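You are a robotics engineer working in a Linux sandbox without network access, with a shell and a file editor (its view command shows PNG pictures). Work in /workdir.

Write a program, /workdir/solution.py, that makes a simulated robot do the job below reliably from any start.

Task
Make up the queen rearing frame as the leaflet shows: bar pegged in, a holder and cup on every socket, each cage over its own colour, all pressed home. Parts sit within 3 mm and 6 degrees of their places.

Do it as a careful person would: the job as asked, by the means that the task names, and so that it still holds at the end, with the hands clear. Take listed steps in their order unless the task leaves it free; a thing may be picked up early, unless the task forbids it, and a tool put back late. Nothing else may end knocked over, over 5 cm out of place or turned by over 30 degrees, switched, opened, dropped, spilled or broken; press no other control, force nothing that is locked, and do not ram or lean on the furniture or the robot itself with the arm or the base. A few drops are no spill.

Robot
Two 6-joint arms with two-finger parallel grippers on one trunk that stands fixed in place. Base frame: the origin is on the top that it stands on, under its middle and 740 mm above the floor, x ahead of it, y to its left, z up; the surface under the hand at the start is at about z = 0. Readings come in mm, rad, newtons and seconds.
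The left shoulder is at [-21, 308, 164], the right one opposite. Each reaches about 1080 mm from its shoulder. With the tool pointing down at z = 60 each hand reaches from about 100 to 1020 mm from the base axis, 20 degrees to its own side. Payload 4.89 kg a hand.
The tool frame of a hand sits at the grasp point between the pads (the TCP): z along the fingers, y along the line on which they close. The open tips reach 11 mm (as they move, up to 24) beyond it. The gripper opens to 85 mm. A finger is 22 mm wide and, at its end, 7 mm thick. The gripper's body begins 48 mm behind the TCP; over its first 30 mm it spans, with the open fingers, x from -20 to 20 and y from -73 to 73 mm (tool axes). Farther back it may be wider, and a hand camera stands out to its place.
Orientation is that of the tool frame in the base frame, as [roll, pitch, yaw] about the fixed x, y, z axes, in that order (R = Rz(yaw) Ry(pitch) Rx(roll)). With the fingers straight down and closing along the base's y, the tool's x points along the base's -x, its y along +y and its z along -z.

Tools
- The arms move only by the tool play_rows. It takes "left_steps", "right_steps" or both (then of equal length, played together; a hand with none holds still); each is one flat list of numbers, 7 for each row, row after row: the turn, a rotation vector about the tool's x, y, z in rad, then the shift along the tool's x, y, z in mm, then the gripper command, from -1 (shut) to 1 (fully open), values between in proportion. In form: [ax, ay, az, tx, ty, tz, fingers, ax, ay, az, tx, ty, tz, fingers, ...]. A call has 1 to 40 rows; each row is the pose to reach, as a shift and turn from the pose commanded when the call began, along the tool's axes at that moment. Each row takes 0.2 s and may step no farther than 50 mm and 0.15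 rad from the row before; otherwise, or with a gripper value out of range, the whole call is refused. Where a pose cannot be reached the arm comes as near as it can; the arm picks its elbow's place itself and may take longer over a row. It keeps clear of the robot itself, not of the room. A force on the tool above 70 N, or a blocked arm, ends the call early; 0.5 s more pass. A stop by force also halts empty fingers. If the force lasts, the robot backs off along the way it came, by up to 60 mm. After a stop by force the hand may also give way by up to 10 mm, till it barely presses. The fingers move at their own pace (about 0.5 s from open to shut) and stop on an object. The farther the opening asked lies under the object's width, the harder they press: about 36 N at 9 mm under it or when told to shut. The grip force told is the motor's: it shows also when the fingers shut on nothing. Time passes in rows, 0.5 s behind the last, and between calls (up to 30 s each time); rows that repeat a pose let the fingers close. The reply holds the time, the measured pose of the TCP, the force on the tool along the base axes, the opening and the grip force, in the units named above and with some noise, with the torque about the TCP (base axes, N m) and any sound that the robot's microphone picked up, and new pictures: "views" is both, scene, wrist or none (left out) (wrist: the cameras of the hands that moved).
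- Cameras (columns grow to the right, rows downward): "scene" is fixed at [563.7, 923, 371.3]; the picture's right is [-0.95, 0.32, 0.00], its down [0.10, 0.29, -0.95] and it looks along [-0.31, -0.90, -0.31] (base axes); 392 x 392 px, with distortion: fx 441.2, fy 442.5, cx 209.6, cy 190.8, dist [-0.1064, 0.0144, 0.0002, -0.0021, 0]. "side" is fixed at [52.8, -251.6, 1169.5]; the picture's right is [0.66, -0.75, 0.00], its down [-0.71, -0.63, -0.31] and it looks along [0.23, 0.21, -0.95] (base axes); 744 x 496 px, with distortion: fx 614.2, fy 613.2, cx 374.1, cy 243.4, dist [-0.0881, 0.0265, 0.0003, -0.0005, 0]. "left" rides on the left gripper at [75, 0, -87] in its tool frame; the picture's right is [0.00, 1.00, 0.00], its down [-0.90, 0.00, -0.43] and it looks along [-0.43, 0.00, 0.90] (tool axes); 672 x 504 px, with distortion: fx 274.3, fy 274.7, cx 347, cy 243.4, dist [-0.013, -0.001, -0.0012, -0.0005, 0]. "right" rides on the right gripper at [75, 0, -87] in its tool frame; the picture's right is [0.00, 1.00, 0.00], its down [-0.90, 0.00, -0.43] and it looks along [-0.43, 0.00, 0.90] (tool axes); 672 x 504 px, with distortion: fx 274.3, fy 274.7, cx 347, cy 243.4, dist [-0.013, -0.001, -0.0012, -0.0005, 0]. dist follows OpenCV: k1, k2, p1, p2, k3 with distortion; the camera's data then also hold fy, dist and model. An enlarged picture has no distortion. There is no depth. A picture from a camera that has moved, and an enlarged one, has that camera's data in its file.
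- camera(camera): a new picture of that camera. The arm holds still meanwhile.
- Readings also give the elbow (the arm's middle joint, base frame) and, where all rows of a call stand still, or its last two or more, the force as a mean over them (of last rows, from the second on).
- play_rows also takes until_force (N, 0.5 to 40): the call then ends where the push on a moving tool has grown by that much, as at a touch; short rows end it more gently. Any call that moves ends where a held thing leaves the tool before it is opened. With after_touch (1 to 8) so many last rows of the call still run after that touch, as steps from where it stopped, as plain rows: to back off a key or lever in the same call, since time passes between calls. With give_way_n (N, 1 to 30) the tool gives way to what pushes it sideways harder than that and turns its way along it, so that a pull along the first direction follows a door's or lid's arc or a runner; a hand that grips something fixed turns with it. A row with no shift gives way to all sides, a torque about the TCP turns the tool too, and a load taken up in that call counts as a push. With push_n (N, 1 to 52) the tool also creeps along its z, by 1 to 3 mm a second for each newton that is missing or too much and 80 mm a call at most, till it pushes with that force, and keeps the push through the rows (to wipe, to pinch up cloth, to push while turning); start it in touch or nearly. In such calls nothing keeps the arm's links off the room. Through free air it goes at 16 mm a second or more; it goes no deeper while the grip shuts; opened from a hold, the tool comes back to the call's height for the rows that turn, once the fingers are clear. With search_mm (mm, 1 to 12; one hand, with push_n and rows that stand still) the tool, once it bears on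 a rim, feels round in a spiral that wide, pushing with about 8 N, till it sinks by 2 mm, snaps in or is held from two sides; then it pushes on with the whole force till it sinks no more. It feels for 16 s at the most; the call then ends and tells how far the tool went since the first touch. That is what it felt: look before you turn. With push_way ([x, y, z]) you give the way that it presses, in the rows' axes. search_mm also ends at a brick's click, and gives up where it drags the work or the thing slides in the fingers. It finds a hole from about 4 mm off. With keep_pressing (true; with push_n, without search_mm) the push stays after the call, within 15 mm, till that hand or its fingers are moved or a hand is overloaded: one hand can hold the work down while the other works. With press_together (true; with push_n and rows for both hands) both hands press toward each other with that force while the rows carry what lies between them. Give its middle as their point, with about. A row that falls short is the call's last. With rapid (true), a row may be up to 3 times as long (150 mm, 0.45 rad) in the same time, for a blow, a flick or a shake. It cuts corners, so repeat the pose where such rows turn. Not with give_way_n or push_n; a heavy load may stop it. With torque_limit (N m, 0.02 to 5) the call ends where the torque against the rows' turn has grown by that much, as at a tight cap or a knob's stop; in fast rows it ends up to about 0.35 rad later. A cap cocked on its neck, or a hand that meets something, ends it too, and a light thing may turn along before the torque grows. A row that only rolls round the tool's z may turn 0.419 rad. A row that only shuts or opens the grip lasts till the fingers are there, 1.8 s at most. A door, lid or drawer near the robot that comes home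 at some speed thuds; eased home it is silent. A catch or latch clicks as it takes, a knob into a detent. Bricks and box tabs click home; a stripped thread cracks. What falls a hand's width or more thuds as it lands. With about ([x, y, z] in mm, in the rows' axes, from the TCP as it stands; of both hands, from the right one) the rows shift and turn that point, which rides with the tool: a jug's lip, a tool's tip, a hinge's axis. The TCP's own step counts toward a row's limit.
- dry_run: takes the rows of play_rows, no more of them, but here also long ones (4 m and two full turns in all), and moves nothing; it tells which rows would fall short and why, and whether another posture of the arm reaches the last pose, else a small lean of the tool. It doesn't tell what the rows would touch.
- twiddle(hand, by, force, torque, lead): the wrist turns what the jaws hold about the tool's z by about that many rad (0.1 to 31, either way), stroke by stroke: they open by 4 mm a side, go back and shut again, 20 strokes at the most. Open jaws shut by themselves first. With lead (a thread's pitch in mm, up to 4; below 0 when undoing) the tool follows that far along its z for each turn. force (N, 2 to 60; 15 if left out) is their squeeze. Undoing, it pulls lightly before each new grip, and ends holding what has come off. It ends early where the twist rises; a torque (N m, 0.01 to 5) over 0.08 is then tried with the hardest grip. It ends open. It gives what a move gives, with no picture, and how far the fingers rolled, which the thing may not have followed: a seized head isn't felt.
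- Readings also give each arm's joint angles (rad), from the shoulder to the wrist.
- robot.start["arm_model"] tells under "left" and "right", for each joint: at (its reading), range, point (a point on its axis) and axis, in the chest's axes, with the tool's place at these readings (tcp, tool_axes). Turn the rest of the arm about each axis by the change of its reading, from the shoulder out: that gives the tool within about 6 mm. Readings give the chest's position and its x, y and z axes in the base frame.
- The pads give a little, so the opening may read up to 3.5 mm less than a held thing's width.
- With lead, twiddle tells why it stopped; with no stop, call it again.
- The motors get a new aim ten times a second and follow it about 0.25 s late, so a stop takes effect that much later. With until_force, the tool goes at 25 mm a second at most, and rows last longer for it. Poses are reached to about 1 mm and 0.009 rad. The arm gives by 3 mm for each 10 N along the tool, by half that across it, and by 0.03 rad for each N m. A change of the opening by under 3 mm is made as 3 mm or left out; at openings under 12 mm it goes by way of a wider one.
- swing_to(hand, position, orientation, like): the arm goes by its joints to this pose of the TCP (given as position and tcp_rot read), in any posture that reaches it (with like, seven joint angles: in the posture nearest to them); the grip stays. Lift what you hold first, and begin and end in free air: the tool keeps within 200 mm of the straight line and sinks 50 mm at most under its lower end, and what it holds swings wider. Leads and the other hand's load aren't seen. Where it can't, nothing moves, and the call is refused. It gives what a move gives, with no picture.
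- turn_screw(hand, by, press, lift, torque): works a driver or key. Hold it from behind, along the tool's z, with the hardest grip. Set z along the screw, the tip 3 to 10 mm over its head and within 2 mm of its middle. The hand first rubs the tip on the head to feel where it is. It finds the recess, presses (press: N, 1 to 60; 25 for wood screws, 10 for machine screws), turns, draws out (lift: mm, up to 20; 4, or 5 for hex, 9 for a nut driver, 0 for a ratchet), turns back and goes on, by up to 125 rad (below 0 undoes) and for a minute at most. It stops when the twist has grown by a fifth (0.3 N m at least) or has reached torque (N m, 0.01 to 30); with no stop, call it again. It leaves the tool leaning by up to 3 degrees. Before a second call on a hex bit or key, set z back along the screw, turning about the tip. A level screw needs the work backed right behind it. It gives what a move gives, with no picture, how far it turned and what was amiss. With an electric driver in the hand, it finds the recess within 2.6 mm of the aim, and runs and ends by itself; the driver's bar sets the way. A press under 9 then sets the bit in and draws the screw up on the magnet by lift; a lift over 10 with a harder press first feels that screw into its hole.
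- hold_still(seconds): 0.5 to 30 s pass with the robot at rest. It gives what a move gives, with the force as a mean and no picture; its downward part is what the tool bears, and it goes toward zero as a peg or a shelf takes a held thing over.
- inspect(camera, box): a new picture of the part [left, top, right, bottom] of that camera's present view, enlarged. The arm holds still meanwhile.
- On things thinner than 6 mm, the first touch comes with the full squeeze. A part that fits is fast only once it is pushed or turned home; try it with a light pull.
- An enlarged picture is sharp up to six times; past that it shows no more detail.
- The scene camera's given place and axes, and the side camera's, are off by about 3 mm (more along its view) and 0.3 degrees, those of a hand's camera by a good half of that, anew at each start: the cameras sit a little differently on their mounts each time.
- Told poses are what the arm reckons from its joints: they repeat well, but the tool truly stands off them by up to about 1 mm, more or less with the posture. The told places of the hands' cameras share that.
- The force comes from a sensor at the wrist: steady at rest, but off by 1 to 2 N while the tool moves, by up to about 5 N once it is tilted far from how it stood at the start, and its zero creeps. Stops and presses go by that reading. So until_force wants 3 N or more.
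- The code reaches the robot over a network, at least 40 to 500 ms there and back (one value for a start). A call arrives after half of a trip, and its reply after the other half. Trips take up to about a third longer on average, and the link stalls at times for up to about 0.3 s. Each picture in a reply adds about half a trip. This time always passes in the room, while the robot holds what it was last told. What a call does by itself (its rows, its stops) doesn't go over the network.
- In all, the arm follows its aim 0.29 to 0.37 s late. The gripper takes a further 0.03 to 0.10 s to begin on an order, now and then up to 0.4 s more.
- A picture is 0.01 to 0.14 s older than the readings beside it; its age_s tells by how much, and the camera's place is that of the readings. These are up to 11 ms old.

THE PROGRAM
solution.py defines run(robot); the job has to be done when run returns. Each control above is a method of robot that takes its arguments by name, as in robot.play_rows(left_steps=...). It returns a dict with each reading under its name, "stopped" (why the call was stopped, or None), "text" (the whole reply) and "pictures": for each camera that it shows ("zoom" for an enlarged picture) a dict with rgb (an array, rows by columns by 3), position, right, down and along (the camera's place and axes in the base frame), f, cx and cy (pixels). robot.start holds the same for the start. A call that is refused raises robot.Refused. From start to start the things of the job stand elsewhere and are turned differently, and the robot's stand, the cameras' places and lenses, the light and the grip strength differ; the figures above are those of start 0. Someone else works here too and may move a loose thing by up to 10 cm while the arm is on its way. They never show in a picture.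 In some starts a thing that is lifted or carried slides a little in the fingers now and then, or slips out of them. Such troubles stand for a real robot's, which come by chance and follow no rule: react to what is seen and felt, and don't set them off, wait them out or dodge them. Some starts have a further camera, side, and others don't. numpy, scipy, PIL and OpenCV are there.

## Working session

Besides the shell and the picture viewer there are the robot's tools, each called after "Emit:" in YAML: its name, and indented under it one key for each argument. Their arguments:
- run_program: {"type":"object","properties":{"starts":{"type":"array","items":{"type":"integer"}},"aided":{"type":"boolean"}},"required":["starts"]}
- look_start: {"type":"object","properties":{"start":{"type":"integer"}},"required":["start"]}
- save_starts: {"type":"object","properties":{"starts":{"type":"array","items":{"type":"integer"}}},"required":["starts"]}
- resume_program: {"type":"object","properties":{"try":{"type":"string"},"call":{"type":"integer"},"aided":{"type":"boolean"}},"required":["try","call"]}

Start 0 reads:
clock: 0.0
left_position: [472.7, -45.8, 270.3]
left_tcp_rot: [3.142, 0.0, 3.14]
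left_force: [0.0, 0.0, 0.0]
left_ft_torque: [0.0, 0.0, 0.0]
left_width: 85.0
left_grip_force: 0.1
left_joint angles: [0.628, 0.286, 0.0, 1.436, 1.723, 1.571, 0.627]
left_elbow: [152.9, 344.1, 572.0]
right_position: [521.4, -543.0, 272.2]
right_tcp_rot: [3.14, 0.003, 3.14]
right_force: [0.0, 0.0, 0.0]
right_ft_torque: [0.0, 0.0, 0.0]
right_width: 85.0
right_grip_force: 0.0
right_joint angles: [-0.546, -0.065, 0.0, 1.826, 1.763, 1.567, -0.545]
right_elbow: [40.2, -400.0, 588.0]
chest position: [-0.2, -0.1, 164.1]
chest axes: [[1.0, -0.0002, 0.0], [0.0002, 1.0, 0.0], [0.0, 0.0, 1.0]]
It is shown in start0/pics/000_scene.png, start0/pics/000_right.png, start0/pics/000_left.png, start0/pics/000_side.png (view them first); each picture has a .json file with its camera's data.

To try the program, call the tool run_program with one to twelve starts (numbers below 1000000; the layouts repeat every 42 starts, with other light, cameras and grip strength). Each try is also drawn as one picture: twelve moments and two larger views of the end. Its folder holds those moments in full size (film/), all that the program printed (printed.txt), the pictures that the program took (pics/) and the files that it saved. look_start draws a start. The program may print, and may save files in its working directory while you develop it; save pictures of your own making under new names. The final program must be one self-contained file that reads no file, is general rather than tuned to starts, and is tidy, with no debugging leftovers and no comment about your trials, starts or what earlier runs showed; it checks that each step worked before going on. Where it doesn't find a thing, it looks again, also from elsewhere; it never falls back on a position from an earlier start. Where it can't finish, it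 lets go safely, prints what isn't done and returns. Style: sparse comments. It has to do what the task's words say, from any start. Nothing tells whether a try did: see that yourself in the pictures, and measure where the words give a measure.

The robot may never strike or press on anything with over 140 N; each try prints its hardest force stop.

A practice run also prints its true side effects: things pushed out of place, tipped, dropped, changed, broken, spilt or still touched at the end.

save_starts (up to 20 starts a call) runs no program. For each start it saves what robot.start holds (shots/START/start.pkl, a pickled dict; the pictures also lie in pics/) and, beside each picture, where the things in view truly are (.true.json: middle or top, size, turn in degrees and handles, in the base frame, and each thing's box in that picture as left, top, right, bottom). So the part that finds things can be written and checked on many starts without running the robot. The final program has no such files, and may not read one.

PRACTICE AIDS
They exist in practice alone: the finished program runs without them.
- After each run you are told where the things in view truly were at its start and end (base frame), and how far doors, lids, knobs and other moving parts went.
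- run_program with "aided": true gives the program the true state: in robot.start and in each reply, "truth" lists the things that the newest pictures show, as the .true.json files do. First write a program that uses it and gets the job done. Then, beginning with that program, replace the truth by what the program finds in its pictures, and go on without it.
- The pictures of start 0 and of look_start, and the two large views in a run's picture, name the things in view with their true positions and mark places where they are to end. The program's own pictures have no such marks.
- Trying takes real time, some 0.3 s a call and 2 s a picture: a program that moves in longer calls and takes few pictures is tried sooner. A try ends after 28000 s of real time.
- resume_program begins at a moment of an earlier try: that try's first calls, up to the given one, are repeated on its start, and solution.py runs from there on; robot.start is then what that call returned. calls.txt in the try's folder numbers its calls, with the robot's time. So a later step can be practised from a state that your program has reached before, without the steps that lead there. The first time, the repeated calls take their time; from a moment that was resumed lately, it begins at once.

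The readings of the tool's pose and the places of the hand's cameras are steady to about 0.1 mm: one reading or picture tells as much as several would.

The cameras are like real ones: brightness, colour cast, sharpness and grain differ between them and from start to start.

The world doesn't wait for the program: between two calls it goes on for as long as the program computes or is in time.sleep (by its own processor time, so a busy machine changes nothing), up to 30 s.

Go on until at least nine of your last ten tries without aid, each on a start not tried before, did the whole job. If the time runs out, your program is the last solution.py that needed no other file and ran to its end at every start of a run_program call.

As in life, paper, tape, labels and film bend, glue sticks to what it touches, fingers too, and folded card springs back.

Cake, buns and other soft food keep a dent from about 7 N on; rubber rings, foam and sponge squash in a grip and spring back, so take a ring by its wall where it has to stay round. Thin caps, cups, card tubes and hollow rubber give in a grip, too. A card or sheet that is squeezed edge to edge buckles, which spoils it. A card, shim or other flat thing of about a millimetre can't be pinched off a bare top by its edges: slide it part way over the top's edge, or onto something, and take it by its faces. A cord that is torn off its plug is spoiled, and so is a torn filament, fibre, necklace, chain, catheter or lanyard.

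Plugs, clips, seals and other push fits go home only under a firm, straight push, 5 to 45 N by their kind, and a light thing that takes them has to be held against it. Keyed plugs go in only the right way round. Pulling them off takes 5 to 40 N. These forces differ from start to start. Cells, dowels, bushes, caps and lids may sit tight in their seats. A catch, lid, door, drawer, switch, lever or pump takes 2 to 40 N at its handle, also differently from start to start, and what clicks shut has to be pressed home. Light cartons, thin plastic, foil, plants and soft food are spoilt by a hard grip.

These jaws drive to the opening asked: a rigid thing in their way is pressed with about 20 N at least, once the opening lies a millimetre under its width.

```bash
cd /workdir; ls -laR . | head -50; cat start0/pics/*.json
```

```text
.:
total 16
drwxr-xr-x  4 agent agent 4096 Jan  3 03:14 .
drwxr-xr-x 22 root  root  4096 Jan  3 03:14 ..
drwxr-xr-x  2 agent agent 4096 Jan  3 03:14 pics
drwxr-xr-x  3 agent agent 4096 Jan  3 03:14 start0

./pics:
total 8
drwxr-xr-x 2 agent agent 4096 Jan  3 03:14 .
drwxr-xr-x 4 agent agent 4096 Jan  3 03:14 ..

./start0:
total 12
drwxr-xr-x 3 agent agent 4096 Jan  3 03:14 .
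drwxr-xr-x 4 agent agent 4096 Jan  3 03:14 ..
drwxr-xr-x 2 agent agent 4096 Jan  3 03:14 pics

./start0/pics:
total 1708
drwxr-xr-x 2 agent agent   4096 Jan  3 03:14 .
drwxr-xr-x 3 agent agent   4096 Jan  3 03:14 ..
-rw-r--r-- 1 agent agent    273 Jan  1  1970 000_left.json
-rw-r--r-- 1 agent agent 546198 Jan  1  1970 000_left.png
-rw-r--r-- 1 agent agent    270 Jan  1  1970 000_right.json
-rw-r--r-- 1 agent agent 413146 Jan  1  1970 000_right.png
-rw-r--r-- 1 agent agent    274 Jan  1  1970 000_scene.json
-rw-r--r-- 1 agent agent 239603 Jan  1  1970 000_scene.png
-rw-r--r-- 1 agent agent    274 Jan  1  1970 000_side.json
-rw-r--r-- 1 agent agent 518639 Jan  1  1970 000_side.png
{"position": [398.9, -45.6, 358.5], "right": [0.0008, 1.0, -0.0008], "down": [0.9022, -0.0003, 0.4313], "along": [0.4313, -0.0011, -0.9022], "f": 274.3, "cx": 347.0, "cy": 243.4, "fy": 274.7, "dist": [-0.013, -0.001, -0.0012, -0.0005, 0], "model": "radial", "age_s": 0.047}{"position": [446.1, -542.5, 361.1], "right": [0.0014, 1.0, 0.0004], "down": [0.901, -0.0014, 0.4339], "along": [0.434, -0.0003, -0.901], "f": 274.3, "cx": 347.0, "cy": 243.4, "fy": 274.7, "dist": [-0.013, -0.001, -0.0012, -0.0005, 0], "model": "radial", "age_s": 0.035}{"position": [563.7, 923.0, 371.3], "right": [-0.9462, 0.3237, 0.0], "down": [0.1001, 0.2927, -0.9509], "along": [-0.3078, -0.8998, -0.3094], "f": 441.2, "cx": 209.6, "cy": 190.8, "fy": 442.5, "dist": [-0.1064, 0.0144, 0.0002, -0.0021, 0], "model": "radial", "age_s": 0.095}{"position": [52.8, -251.6, 1169.5], "right": [0.6648, -0.747, 0.0], "down": [-0.7106, -0.6324, -0.3085], "along": [0.2304, 0.2051, -0.9512], "f": 614.2, "cx": 374.1, "cy": 243.4, "fy": 613.2, "dist": [-0.0881, 0.0265, 0.0003, -0.0005, 0], "model": "radial", "age_s": 0.114}
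```

View /workdir/start0/pics/000_scene.png

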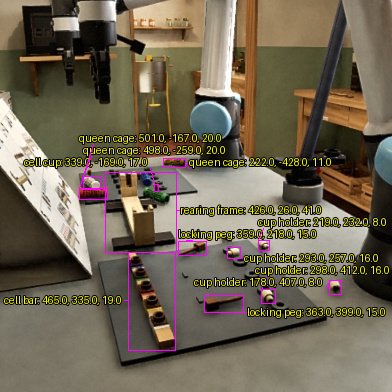

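View /workdir/start0/pics/000_right.png

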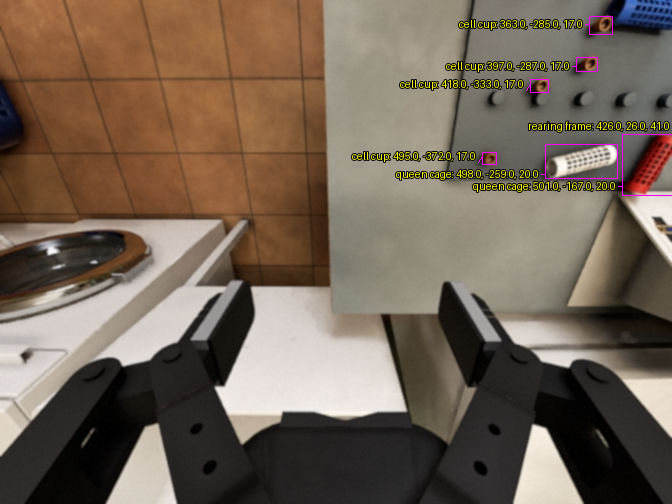

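View /workdir/start0/pics/000_left.png

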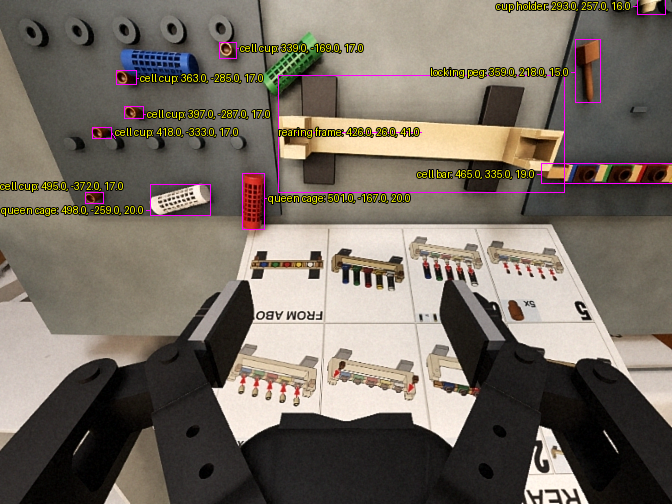

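View /workdir/start0/pics/000_side.png

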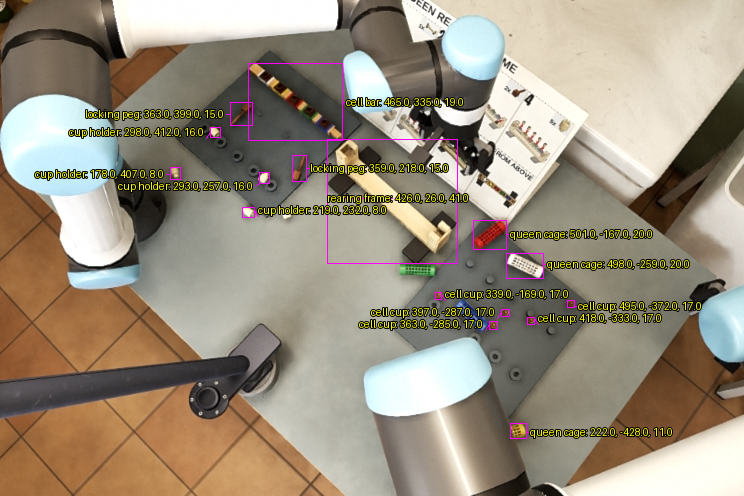

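Emit:
save_starts:
  starts: [0,1,2,3,4,5,6,7,8,9,10,11,12,13,14,15,16,17,18,19]

```text
shots/0: start.pkl, pics/000_scene.true.json, pics/000_right.true.json, pics/000_left.true.json, pics/000_side.true.json
shots/1: start.pkl, pics/000_scene.true.json, pics/000_right.true.json, pics/000_left.true.json, pics/000_side.true.json
shots/2: start.pkl, pics/000_scene.true.json, pics/000_right.true.json, pics/000_left.true.json, pics/000_side.true.json
shots/3: start.pkl, pics/000_scene.true.json, pics/000_right.true.json, pics/000_left.true.json, pics/000_side.true.json
shots/4: start.pkl, pics/000_scene.true.json, pics/000_right.true.json, pics/000_left.true.json, pics/000_side.true.json
shots/5: start.pkl, pics/000_scene.true.json, pics/000_right.true.json, pics/000_left.true.json, pics/000_side.true.json
shots/6: start.pkl, pics/000_scene.true.json, pics/000_right.true.json, pics/000_left.true.json, pics/000_side.true.json
shots/7: start.pkl, pics/000_scene.true.json, pics/000_right.true.json, pics/000_left.true.json, pics/000_side.true.json
shots/8: start.pkl, pics/000_scene.true.json, pics/000_right.true.json, pics/000_left.true.json, pics/000_side.true.json
shots/9: start.pkl, pics/000_scene.true.json, pics/000_right.true.json, pics/000_left.true.json, pics/000_side.true.json
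shots/10: start.pkl, pics/000_scene.true.json, pics/000_right.true.json, pics/000_left.true.json, pics/000_side.true.json
shots/11: start.pkl, pics/000_scene.true.json, pics/000_right.true.json, pics/000_left.true.json, pics/000_side.true.json
shots/12: start.pkl, pics/000_scene.true.json, pics/000_right.true.json, pics/000_left.true.json, pics/000_side.true.json
shots/13: start.pkl, pics/000_scene.true.json, pics/000_right.true.json, pics/000_left.true.json, pics/000_side.true.json
shots/14: start.pkl, pics/000_scene.true.json, pics/000_right.true.json, pics/000_left.true.json, pics/000_side.true.json
shots/15: start.pkl, pics/000_scene.true.json, pics/000_right.true.json, pics/000_left.true.json, pics/000_side.true.json
shots/16: start.pkl, pics/000_scene.true.json, pics/000_right.true.json, pics/000_left.true.json, pics/000_side.true.json
shots/17: start.pkl, pics/000_scene.true.json, pics/000_right.true.json, pics/000_left.true.json, pics/000_side.true.json
shots/18: start.pkl, pics/000_scene.true.json, pics/000_right.true.json, pics/000_left.true.json, pics/000_side.true.json
shots/19: start.pkl, pics/000_scene.true.json, pics/000_right.true.json, pics/000_left.true.json, pics/000_side.true.json
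```

Emit:
look_start:
  start: 1

```text
clock: 0.0
left_position: [560.9, -7.4, 313.9]
left_tcp_rot: [-3.142, 0.0, -3.141]
left_force: [0.0, 0.0, 0.0]
left_ft_torque: [0.0, 0.0, 0.0]
left_width: 85.3
left_grip_force: 0.1
left_joint angles: [0.503, 0.368, 0.0, 1.215, 1.581, 1.571, 0.503]
left_elbow: [191.0, 340.0, 561.0]
right_position: [499.7, -486.1, 269.1]
right_tcp_rot: [-3.141, 0.0, -3.141]
right_force: [0.0, 0.0, 0.0]
right_ft_torque: [0.0, 0.0, 0.0]
right_width: 85.3
right_grip_force: 0.1
right_joint angles: [-0.456, -0.143, 0.0, 1.902, 1.759, 1.571, -0.456]
right_elbow: [8.2, -387.0, 585.0]
chest position: [0.0, -0.0, 164.0]
chest axes: [[1.0, 0.0, 0.0], [0.0, 1.0, 0.0], [0.0, 0.0, 1.0]]
pictures: runs/002_start1/pics/000_scene.png, runs/002_start1/pics/000_right.png, runs/002_start1/pics/000_left.png, runs/002_start1/pics/000_side.png
```

```bash
cd /workdir; ls shots/0 shots/0/pics; for c in scene left right side; do echo $c; cat shots/0/pics/000_$c.true.json; echo; done; python3 -c "
import pickle
d=pickle.load(open('shots/0/start.pkl','rb'))
for k,v in d.items():
    if k=='pictures':
        for c,p in v.items(): print(c,{a:(b if a!='rgb' else b.shape) for a,b in p.items()})
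    else: print(k,repr(v))
"; nproc; free -g; python3 -V; pip list 2>/dev/null
```

```text
shots/0:
pics
start.pkl

shots/0/pics:
000_left.json
000_left.png
000_left.true.json
000_right.json
000_right.png
000_right.true.json
000_scene.json
000_scene.png
000_scene.true.json
000_side.json
000_side.png
000_side.true.json
scene
{"time_s": 0.0, "things": [{"name": "rearing frame", "centre": [426.0, 26.0, 41.0], "size": [274.0, 120.0, 82.0], "yaw": -93.0, "tilt": 0, "foot_top_z": [0.0, 82.0], "box": [105, 172, 176, 252]}, {"name": "cell bar", "centre": [465.0, 335.0, 19.0], "size": [264.0, 20.0, 22.0], "yaw": -90.0, "tilt": 0, "foot_top_z": [8.0, 30.0], "box": [128, 252, 175, 350]}, {"name": "locking peg", "centre": [359.0, 218.0, 15.0], "size": [14.0, 59.0, 14.0], "yaw": -66.0, "tilt": 0, "foot_top_z": [8.0, 22.0], "box": [178, 241, 206, 255]}, {"name": "locking peg", "centre": [363.0, 399.0, 15.0], "size": [14.0, 59.0, 14.0], "yaw": 93.0, "tilt": 0, "foot_top_z": [8.0, 22.0], "box": [204, 295, 243, 312]}, {"name": "cell cup", "centre": [363.0, -285.0, 17.0], "size": [12.0, 12.0, 17.0], "yaw": 75.0, "tilt": 0, "foot_top_z": [8.0, 25.0]}, {"name": "cell cup", "centre": [495.0, -372.0, 17.0], "size": [12.0, 12.0, 17.0], "yaw": -14.0, "tilt": 0, "foot_top_z": [8.0, 25.0]}, {"name": "cell cup", "centre": [418.0, -333.0, 17.0], "size": [12.0, 12.0, 17.0], "yaw": 64.0, "tilt": 0, "foot_top_z": [8.0, 25.0]}, {"name": "cell cup", "centre": [397.0, -287.0, 17.0], "size": [12.0, 12.0, 17.0], "yaw": 36.0, "tilt": 0, "foot_top_z": [8.0, 25.0]}, {"name": "cell cup", "centre": [339.0, -169.0, 17.0], "size": [12.0, 12.0, 17.0], "yaw": -104.0, "tilt": 0, "foot_top_z": [8.0, 25.0], "box": [154, 184, 158, 191]}, {"name": "cup holder", "centre": [298.0, 412.0, 16.0], "size": [16.0, 16.0, 21.0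], "yaw": 66.0, "tilt": 90, "foot_top_z": [8.0, 24.0], "box": [261, 289, 275, 303]}, {"name": "queen cage", "centre": [498.0, -259.0, 20.0], "size": [24.0, 24.0, 68.0], "yaw": -166.0, "tilt": 90, "foot_top_z": [6.0, 33.0], "box": [83, 176, 100, 189]}, {"name": "cup holder", "centre": [178.0, 407.0, 8.0], "size": [16.0, 16.0, 21.0], "yaw": -113.0, "tilt": 90, "foot_top_z": [0.0, 16.0], "box": [329, 280, 341, 294]}, {"name": "queen cage", "centre": [222.0, -428.0, 11.0], "size": [24.0, 24.0, 68.0], "yaw": -124.0, "tilt": 90, "foot_top_z": [-5.0, 28.0], "box": [163, 158, 185, 167]}, {"name": "cup holder", "centre": [293.0, 257.0, 16.0], "size": [16.0, 16.0, 21.0], "yaw": 12.0, "tilt": 90, "foot_top_z": [8.0, 24.0], "box": [227, 247, 240, 258]}, {"name": "queen cage", "centre": [501.0, -167.0, 20.0], "size": [24.0, 24.0, 68.0], "yaw": -99.0, "tilt": 89, "foot_top_z": [4.0, 35.0], "box": [79, 188, 107, 199]}, {"name": "cup holder", "centre": [219.0, 232.0, 8.0], "size": [16.0, 16.0, 21.0], "yaw": -172.0, "tilt": 89, "foot_top_z": [-2.0, 17.0], "box": [258, 240, 269, 250]}]}
left
{"time_s": 0.0, "things": [{"name": "rearing frame", "centre": [426.0, 26.0, 41.0], "size": [274.0, 120.0, 82.0], "yaw": -93.0, "tilt": 0, "foot_top_z": [0.0, 82.0], "box": [278, 75, 564, 192]}, {"name": "cell bar", "centre": [465.0, 335.0, 19.0], "size": [264.0, 20.0, 22.0], "yaw": -90.0, "tilt": 0, "foot_top_z": [8.0, 30.0], "box": [541, 163, 701, 183]}, {"name": "locking peg", "centre": [359.0, 218.0, 15.0], "size": [14.0, 59.0, 14.0], "yaw": -66.0, "tilt": 0, "foot_top_z": [8.0, 22.0], "box": [575, 39, 600, 102]}, {"name": "locking peg", "centre": [363.0, 399.0, 15.0], "size": [14.0, 59.0, 14.0], "yaw": 93.0, "tilt": 0, "foot_top_z": [8.0, 22.0]}, {"name": "cell cup", "centre": [363.0, -285.0, 17.0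], "size": [12.0, 12.0, 17.0], "yaw": 75.0, "tilt": 0, "foot_top_z": [8.0, 25.0], "box": [116, 70, 136, 84]}, {"name": "cell cup", "centre": [495.0, -372.0, 17.0], "size": [12.0, 12.0, 17.0], "yaw": -14.0, "tilt": 0, "foot_top_z": [8.0, 25.0], "box": [85, 192, 103, 203]}, {"name": "cell cup", "centre": [418.0, -333.0, 17.0], "size": [12.0, 12.0, 17.0], "yaw": 64.0, "tilt": 0, "foot_top_z": [8.0, 25.0], "box": [92, 127, 111, 138]}, {"name": "cell cup", "centre": [397.0, -287.0, 17.0], "size": [12.0, 12.0, 17.0], "yaw": 36.0, "tilt": 0, "foot_top_z": [8.0, 25.0], "box": [124, 106, 143, 118]}, {"name": "cell cup", "centre": [339.0, -169.0, 17.0], "size": [12.0, 12.0, 17.0], "yaw": -104.0, "tilt": 0, "foot_top_z": [8.0, 25.0], "box": [219, 42, 236, 58]}, {"name": "cup holder", "centre": [298.0, 412.0, 16.0], "size": [16.0, 16.0, 21.0], "yaw": 66.0, "tilt": 90, "foot_top_z": [8.0, 24.0]}, {"name": "queen cage", "centre": [498.0, -259.0, 20.0], "size": [24.0, 24.0, 68.0], "yaw": -166.0, "tilt": 90, "foot_top_z": [6.0, 33.0], "box": [150, 184, 210, 215]}, {"name": "cup holder", "centre": [178.0, 407.0, 8.0], "size": [16.0, 16.0, 21.0], "yaw": -113.0, "tilt": 90, "foot_top_z": [0.0, 16.0]}, {"name": "queen cage", "centre": [222.0, -428.0, 11.0], "size": [24.0, 24.0, 68.0], "yaw": -124.0, "tilt": 90, "foot_top_z": [-5.0, 28.0]}, {"name": "cup holder", "centre": [293.0, 257.0, 16.0], "size": [16.0, 16.0, 21.0], "yaw": 12.0, "tilt": 90, "foot_top_z": [8.0, 24.0], "box": [637, -18, 665, 14]}, {"name": "queen cage", "centre": [501.0, -167.0, 20.0], "size": [24.0, 24.0, 68.0], "yaw": -99.0, "tilt": 89, "foot_top_z": [4.0, 35.0], "box": [242, 173, 264, 229]}, {"name": "cup holder", "centre": [219.0, 232.0, 8.0], "size": [16.0, 16.0, 21.0], "yaw": -172.0, "tilt": 89, "foot_top_z": [-2.0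, 17.0]}]}
right
{"time_s": 0.0, "things": [{"name": "rearing frame", "centre": [426.0, 26.0, 41.0], "size": [274.0, 120.0, 82.0], "yaw": -93.0, "tilt": 0, "foot_top_z": [0.0, 82.0], "box": [693, 132, 701, 147]}, {"name": "cell bar", "centre": [465.0, 335.0, 19.0], "size": [264.0, 20.0, 22.0], "yaw": -90.0, "tilt": 0, "foot_top_z": [8.0, 30.0]}, {"name": "locking peg", "centre": [359.0, 218.0, 15.0], "size": [14.0, 59.0, 14.0], "yaw": -66.0, "tilt": 0, "foot_top_z": [8.0, 22.0]}, {"name": "locking peg", "centre": [363.0, 399.0, 15.0], "size": [14.0, 59.0, 14.0], "yaw": 93.0, "tilt": 0, "foot_top_z": [8.0, 22.0]}, {"name": "cell cup", "centre": [363.0, -285.0, 17.0], "size": [12.0, 12.0, 17.0], "yaw": 75.0, "tilt": 0, "foot_top_z": [8.0, 25.0], "box": [589, 16, 612, 34]}, {"name": "cell cup", "centre": [495.0, -372.0, 17.0], "size": [12.0, 12.0, 17.0], "yaw": -14.0, "tilt": 0, "foot_top_z": [8.0, 25.0], "box": [482, 152, 496, 164]}, {"name": "cell cup", "centre": [418.0, -333.0, 17.0], "size": [12.0, 12.0, 17.0], "yaw": 64.0, "tilt": 0, "foot_top_z": [8.0, 25.0], "box": [530, 79, 548, 92]}, {"name": "cell cup", "centre": [397.0, -287.0, 17.0], "size": [12.0, 12.0, 17.0], "yaw": 36.0, "tilt": 0, "foot_top_z": [8.0, 25.0], "box": [576, 57, 597, 71]}, {"name": "cell cup", "centre": [339.0, -169.0, 17.0], "size": [12.0, 12.0, 17.0], "yaw": -104.0, "tilt": 0, "foot_top_z": [8.0, 25.0]}, {"name": "cup holder", "centre": [298.0, 412.0, 16.0], "size": [16.0, 16.0, 21.0], "yaw": 66.0, "tilt": 90, "foot_top_z": [8.0, 24.0]}, {"name": "queen cage", "centre": [498.0, -259.0, 20.0], "size": [24.0, 24.0, 68.0], "yaw": -166.0, "tilt": 90, "foot_top_z": [6.0, 33.0], "box": [545, 144, 617, 178]}, {"name": "cup holder", "centre": [178.0, 407.0, 8.0], "size": [16.0, 16.0, 21.0], "yaw": -113.0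, "tilt": 90, "foot_top_z": [0.0, 16.0]}, {"name": "queen cage", "centre": [222.0, -428.0, 11.0], "size": [24.0, 24.0, 68.0], "yaw": -124.0, "tilt": 90, "foot_top_z": [-5.0, 28.0]}, {"name": "cup holder", "centre": [293.0, 257.0, 16.0], "size": [16.0, 16.0, 21.0], "yaw": 12.0, "tilt": 90, "foot_top_z": [8.0, 24.0]}, {"name": "queen cage", "centre": [501.0, -167.0, 20.0], "size": [24.0, 24.0, 68.0], "yaw": -99.0, "tilt": 89, "foot_top_z": [4.0, 35.0], "box": [622, 134, 682, 195]}, {"name": "cup holder", "centre": [219.0, 232.0, 8.0], "size": [16.0, 16.0, 21.0], "yaw": -172.0, "tilt": 89, "foot_top_z": [-2.0, 17.0]}]}
side
{"time_s": 0.0, "things": [{"name": "rearing frame", "centre": [426.0, 26.0, 41.0], "size": [274.0, 120.0, 82.0], "yaw": -93.0, "tilt": 0, "foot_top_z": [0.0, 82.0], "box": [327, 139, 457, 263]}, {"name": "cell bar", "centre": [465.0, 335.0, 19.0], "size": [264.0, 20.0, 22.0], "yaw": -90.0, "tilt": 0, "foot_top_z": [8.0, 30.0], "box": [248, 63, 342, 140]}, {"name": "locking peg", "centre": [359.0, 218.0, 15.0], "size": [14.0, 59.0, 14.0], "yaw": -66.0, "tilt": 0, "foot_top_z": [8.0, 22.0], "box": [292, 155, 306, 181]}, {"name": "locking peg", "centre": [363.0, 399.0, 15.0], "size": [14.0, 59.0, 14.0], "yaw": 93.0, "tilt": 0, "foot_top_z": [8.0, 22.0], "box": [230, 102, 252, 125]}, {"name": "cell cup", "centre": [363.0, -285.0, 17.0], "size": [12.0, 12.0, 17.0], "yaw": 75.0, "tilt": 0, "foot_top_z": [8.0, 25.0], "box": [489, 321, 497, 329]}, {"name": "cell cup", "centre": [495.0, -372.0, 17.0], "size": [12.0, 12.0, 17.0], "yaw": -14.0, "tilt": 0, "foot_top_z": [8.0, 25.0], "box": [567, 300, 574, 307]}, {"name": "cell cup", "centre": [418.0, -333.0, 17.0], "size": [12.0, 12.0, 17.0], "yaw": 64.0, "tilt": 0, "foot_top_z": [8.0, 25.0], "box": [527, 317, 534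, 324]}, {"name": "cell cup", "centre": [397.0, -287.0, 17.0], "size": [12.0, 12.0, 17.0], "yaw": 36.0, "tilt": 0, "foot_top_z": [8.0, 25.0], "box": [501, 309, 509, 316]}, {"name": "cell cup", "centre": [339.0, -169.0, 17.0], "size": [12.0, 12.0, 17.0], "yaw": -104.0, "tilt": 0, "foot_top_z": [8.0, 25.0], "box": [435, 292, 441, 299]}, {"name": "cup holder", "centre": [298.0, 412.0, 16.0], "size": [16.0, 16.0, 21.0], "yaw": 66.0, "tilt": 90, "foot_top_z": [8.0, 24.0], "box": [210, 127, 220, 137]}, {"name": "queen cage", "centre": [498.0, -259.0, 20.0], "size": [24.0, 24.0, 68.0], "yaw": -166.0, "tilt": 90, "foot_top_z": [6.0, 33.0], "box": [506, 253, 543, 278]}, {"name": "cup holder", "centre": [178.0, 407.0, 8.0], "size": [16.0, 16.0, 21.0], "yaw": -113.0, "tilt": 90, "foot_top_z": [0.0, 16.0], "box": [170, 167, 180, 179]}, {"name": "queen cage", "centre": [222.0, -428.0, 11.0], "size": [24.0, 24.0, 68.0], "yaw": -124.0, "tilt": 90, "foot_top_z": [-5.0, 28.0], "box": [510, 423, 526, 438]}, {"name": "cup holder", "centre": [293.0, 257.0, 16.0], "size": [16.0, 16.0, 21.0], "yaw": 12.0, "tilt": 90, "foot_top_z": [8.0, 24.0], "box": [259, 172, 269, 183]}, {"name": "queen cage", "centre": [501.0, -167.0, 20.0], "size": [24.0, 24.0, 68.0], "yaw": -99.0, "tilt": 89, "foot_top_z": [4.0, 35.0], "box": [473, 220, 506, 249]}, {"name": "cup holder", "centre": [219.0, 232.0, 8.0], "size": [16.0, 16.0, 21.0], "yaw": -172.0, "tilt": 89, "foot_top_z": [-2.0, 17.0], "box": [242, 207, 254, 217]}]}
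stopped None
text 'clock: 0.0\nleft_position: [472.7, -45.8, 270.3]\nleft_tcp_rot: [3.142, 0.0, 3.14]\nleft_force: [0.0, 0.0, 0.0]\nleft_ft_torque: [0.0, 0.0, 0.0]\nleft_width: 85.0\nleft_grip_force: 0.1\nleft_joint angles: [0.628, 0.286, 0.0, 1.436, 1.723, 1.571, 0.627]\nleft_elbow: [152.9, 344.1, 572.0]\nright_position: [521.4, -543.0, 272.2]\nright_tcp_rot: [3.14, 0.003, 3.14]\nright_force: [0.0, 0.0, 0.0]\nright_ft_torque: [0.0, 0.0, 0.0]\nright_width: 85.0\nright_grip_force: 0.0\nright_joint angles: [-0.546, -0.065, 0.0, 1.826, 1.763, 1.567, -0.545]\nright_elbow: [40.2, -400.0, 588.0]\nchest position: [-0.2, -0.1, 164.1]\nchest axes: [[1.0, -0.0002, 0.0], [0.0002, 1.0, 0.0], [0.0, 0.0, 1.0]]'
clock 0.0
left_position [472.7, -45.8, 270.3]
left_tcp_rot [3.142, 0.0, 3.14]
left_force [0.0, 0.0, 0.0]
left_ft_torque [0.0, 0.0, 0.0]
left_width 85.0
left_grip_force 0.1
left_joint angles [0.628, 0.286, 0.0, 1.436, 1.723, 1.571, 0.627]
left_elbow [152.9, 344.1, 572.0]
right_position [521.4, -543.0, 272.2]
right_tcp_rot [3.14, 0.003, 3.14]
right_force [0.0, 0.0, 0.0]
right_ft_torque [0.0, 0.0, 0.0]
right_width 85.0
right_grip_force 0.0
right_joint angles [-0.546, -0.065, 0.0, 1.826, 1.763, 1.567, -0.545]
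right_elbow [40.2, -400.0, 588.0]
chest position [-0.2, -0.1, 164.1]
chest axes [[1.0, -0.0002, 0.0], [0.0002, 1.0, 0.0], [0.0, 0.0, 1.0]]
scene {'position': array([563.7, 923. , 371.3]), 'right': array([-0.9462,  0.3237,  0.    ]), 'down': array([ 0.1001,  0.2927, -0.9509]), 'along': array([-0.3078, -0.8998, -0.3094]), 'f': 441.2, 'cx': 209.6, 'cy': 190.8, 'fy': 442.5, 'dist': array([-0.1064,  0.0144,  0.0002, -0.0021,  0.    ]), 'model': 'radial', 'age_s': 0.095, 'rgb': (392, 392, 3)}
right {'position': array([ 446.1, -542.5,  361.1]), 'right': array([1.4e-03, 1.0e+00, 4.0e-04]), 'down': array([ 0.901 , -0.0014,  0.4339]), 'along': array([ 4.34e-01, -3.00e-04, -9.01e-01]), 'f': 274.3, 'cx': 347.0, 'cy': 243.4, 'fy': 274.7, 'dist': array([-0.013 , -0.001 , -0.0012, -0.0005,  0.    ]), 'model': 'radial', 'age_s': 0.035, 'rgb': (504, 672, 3)}
left {'position': array([398.9, -45.6, 358.5]), 'right': array([ 8.e-04,  1.e+00, -8.e-04]), 'down': array([ 9.022e-01, -3.000e-04,  4.313e-01]), 'along': array([ 0.4313, -0.0011, -0.9022]), 'f': 274.3, 'cx': 347.0, 'cy': 243.4, 'fy': 274.7, 'dist': array([-0.013 , -0.001 , -0.0012, -0.0005,  0.    ]), 'model': 'radial', 'age_s': 0.047, 'rgb': (504, 672, 3)}
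side {'position': array([  52.8, -251.6, 1169.5]), 'right': array([ 0.6648, -0.747 ,  0.    ]), 'down': array([-0.7106, -0.6324, -0.3085]), 'along': array([ 0.2304,  0.2051, -0.9512]), 'f': 614.2, 'cx': 374.1, 'cy': 243.4, 'fy': 613.2, 'dist': array([-0.0881,  0.0265,  0.0003, -0.0005,  0.    ]), 'model': 'radial', 'age_s': 0.114, 'rgb': (496, 744, 3)}
arm_model {'left': {'at': [0.62832, 0.28623, 0.0, 1.43641, 1.72299, 1.5708, 0.62692], 'range': [[-2.96706, 2.96706], [-1.65806, 1.95477], [0.0, 0.0], [0.03491, 2.86234], [-1.15192, 4.76475], [-2.96706, 2.96706], [-3.05433, 3.05433]], 'point': [[60.0, 420.0, 0.0], [-21.1, 308.4, 0.0], [-21.1, 308.4, 0.0], [153.0, 343.8, 407.7], [466.5, 116.0, 348.4], [391.8, 13.3, 348.4], [472.7, -45.5, 248.5]], 'axis': [[0.0, 0.0, -1.0], [0.5878, 0.809, 0.0], [0.0, 0.0, 0.0], [0.5878, 0.809, 0.0], [-0.5878, -0.809, 0.0], [0.809, -0.5878, 0.0003], [-0.0003, 0.0002, 1.0]], 'slides': [False, False, False, False, False, False, False], 'tcp': [472.8, -45.6, 106.4], 'tool_axes': [[-1.0, 0.0014, -0.0003], [0.0014, 1.0, -0.0002], [0.0003, -0.0002, -1.0]]}, 'right': {'at': [-0.54611, -0.06423, 0.0, 1.82509, 1.76296, 1.56783, -0.54454], 'range': [[-2.96706, 2.96706], [-1.65806, 1.95477], [0.0, 0.0], [0.03491, 2.86234], [-1.15192, 4.76475], [-2.96706, 2.96706], [-3.05433, 3.05433]], 'point': [[60.0, -420.0, 0.0], [131.7, -302.1, 0.0], [131.7, -302.1, 0.0], [40.4, -399.9, 424.2], [369.3, -599.8, 350.1], [435.3, -491.3, 350.1], [521.0, -543.1, 250.3]], 'axis': [[0.0, 0.0, 1.0], [0.5194, 0.8545, 0.0], [0.0, 0.0, 0.0], [0.5194, 0.8545, 0.0], [-0.5194, -0.8545, 0.0], [-0.8545, 0.5194, -0.0021], [0.0033, 0.0014, -1.0]], 'slides': [False, False, False, False, False, False, False], 'tcp': [521.5, -542.9, 108.3], 'tool_axes': [[-1.0, 0.0017, -0.0033], [0.0017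, 1.0, 0.0014], [0.0033, 0.0014, -1.0]]}}
2
               total        used        free      shared  buff/cache   available
Mem:               3           0           3           0           0           3
Swap:              0           0           0
Python 3.13.15
```

View /workdir/runs/002_start1/pics/000_left.png

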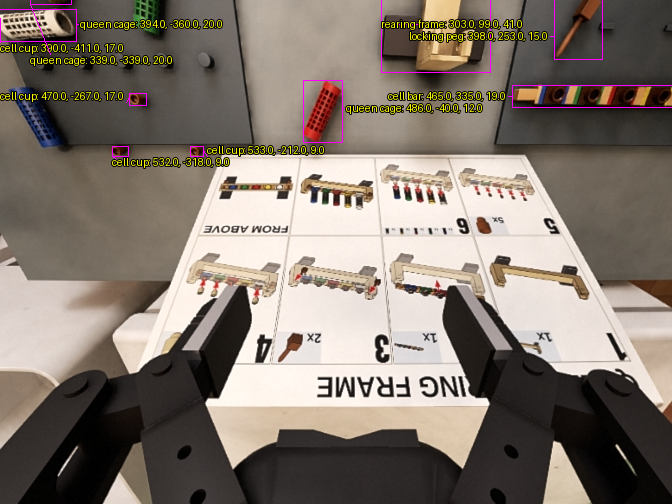

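View /workdir/runs/002_start1/pics/000_side.png

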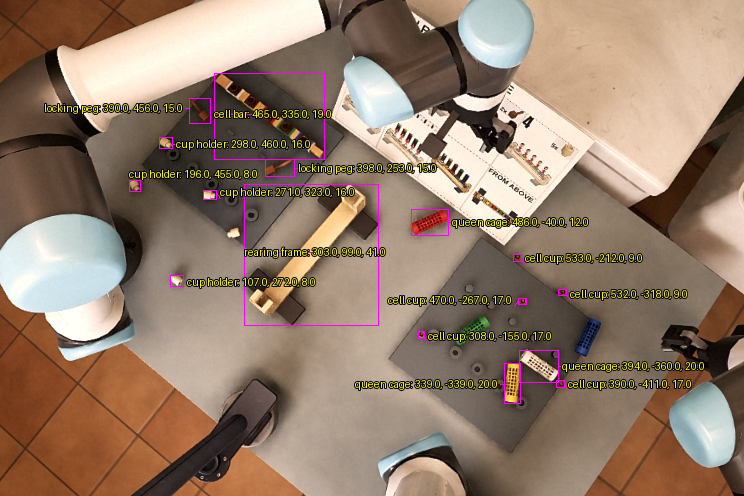

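Emit:
save_starts:
  starts: [20,21,22,23,24,25,26,27,28,29,30,31,32,33,34,35,36,37,38,39]

```text
shots/20: start.pkl, pics/000_scene.true.json, pics/000_right.true.json, pics/000_left.true.json, pics/000_side.true.json
shots/21: start.pkl, pics/000_scene.true.json, pics/000_right.true.json, pics/000_left.true.json, pics/000_side.true.json
shots/22: start.pkl, pics/000_scene.true.json, pics/000_right.true.json, pics/000_left.true.json, pics/000_side.true.json
shots/23: start.pkl, pics/000_scene.true.json, pics/000_right.true.json, pics/000_left.true.json, pics/000_side.true.json
shots/24: start.pkl, pics/000_scene.true.json, pics/000_right.true.json, pics/000_left.true.json, pics/000_side.true.json
shots/25: start.pkl, pics/000_scene.true.json, pics/000_right.true.json, pics/000_left.true.json, pics/000_side.true.json
start 26: the simulator could not run this start; take another
shots/27: start.pkl, pics/000_scene.true.json, pics/000_right.true.json, pics/000_left.true.json, pics/000_side.true.json
shots/28: start.pkl, pics/000_scene.true.json, pics/000_right.true.json, pics/000_left.true.json, pics/000_side.true.json
shots/29: start.pkl, pics/000_scene.true.json, pics/000_right.true.json, pics/000_left.true.json, pics/000_side.true.json
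shots/30: start.pkl, pics/000_scene.true.json, pics/000_right.true.json, pics/000_left.true.json, pics/000_side.true.json
shots/31: start.pkl, pics/000_scene.true.json, pics/000_right.true.json, pics/000_left.true.json, pics/000_side.true.json
shots/32: start.pkl, pics/000_scene.true.json, pics/000_right.true.json, pics/000_left.true.json, pics/000_side.true.json
shots/33: start.pkl, pics/000_scene.true.json, pics/000_right.true.json, pics/000_left.true.json, pics/000_side.true.json
shots/34: start.pkl, pics/000_scene.true.json, pics/000_right.true.json, pics/000_left.true.json, pics/000_side.true.json
shots/35: start.pkl, pics/000_scene.true.json, pics/000_right.true.json, pics/000_left.true.json, pics/000_side.true.json
shots/36: start.pkl, pics/000_scene.true.json, pics/000_right.true.json, pics/000_left.true.json, pics/000_side.true.json
shots/37: start.pkl, pics/000_scene.true.json, pics/000_right.true.json, pics/000_left.true.json, pics/000_side.true.json
shots/38: start.pkl, pics/000_scene.true.json, pics/000_right.true.json, pics/000_left.true.json, pics/000_side.true.json
shots/39: start.pkl, pics/000_scene.true.json, pics/000_right.true.json, pics/000_left.true.json, pics/000_side.true.json
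```

Emit:
save_starts:
  starts: [40,41,42,43,68]

```text
shots/40: start.pkl, pics/000_scene.true.json, pics/000_right.true.json, pics/000_left.true.json, pics/000_side.true.json
shots/41: start.pkl, pics/000_scene.true.json, pics/000_right.true.json, pics/000_left.true.json, pics/000_side.true.json
shots/42: start.pkl, pics/000_scene.true.json, pics/000_right.true.json, pics/000_left.true.json, pics/000_side.true.json
shots/43: start.pkl, pics/000_scene.true.json, pics/000_right.true.json, pics/000_left.true.json, pics/000_side.true.json
start 68: the simulator could not run this start; take another
```

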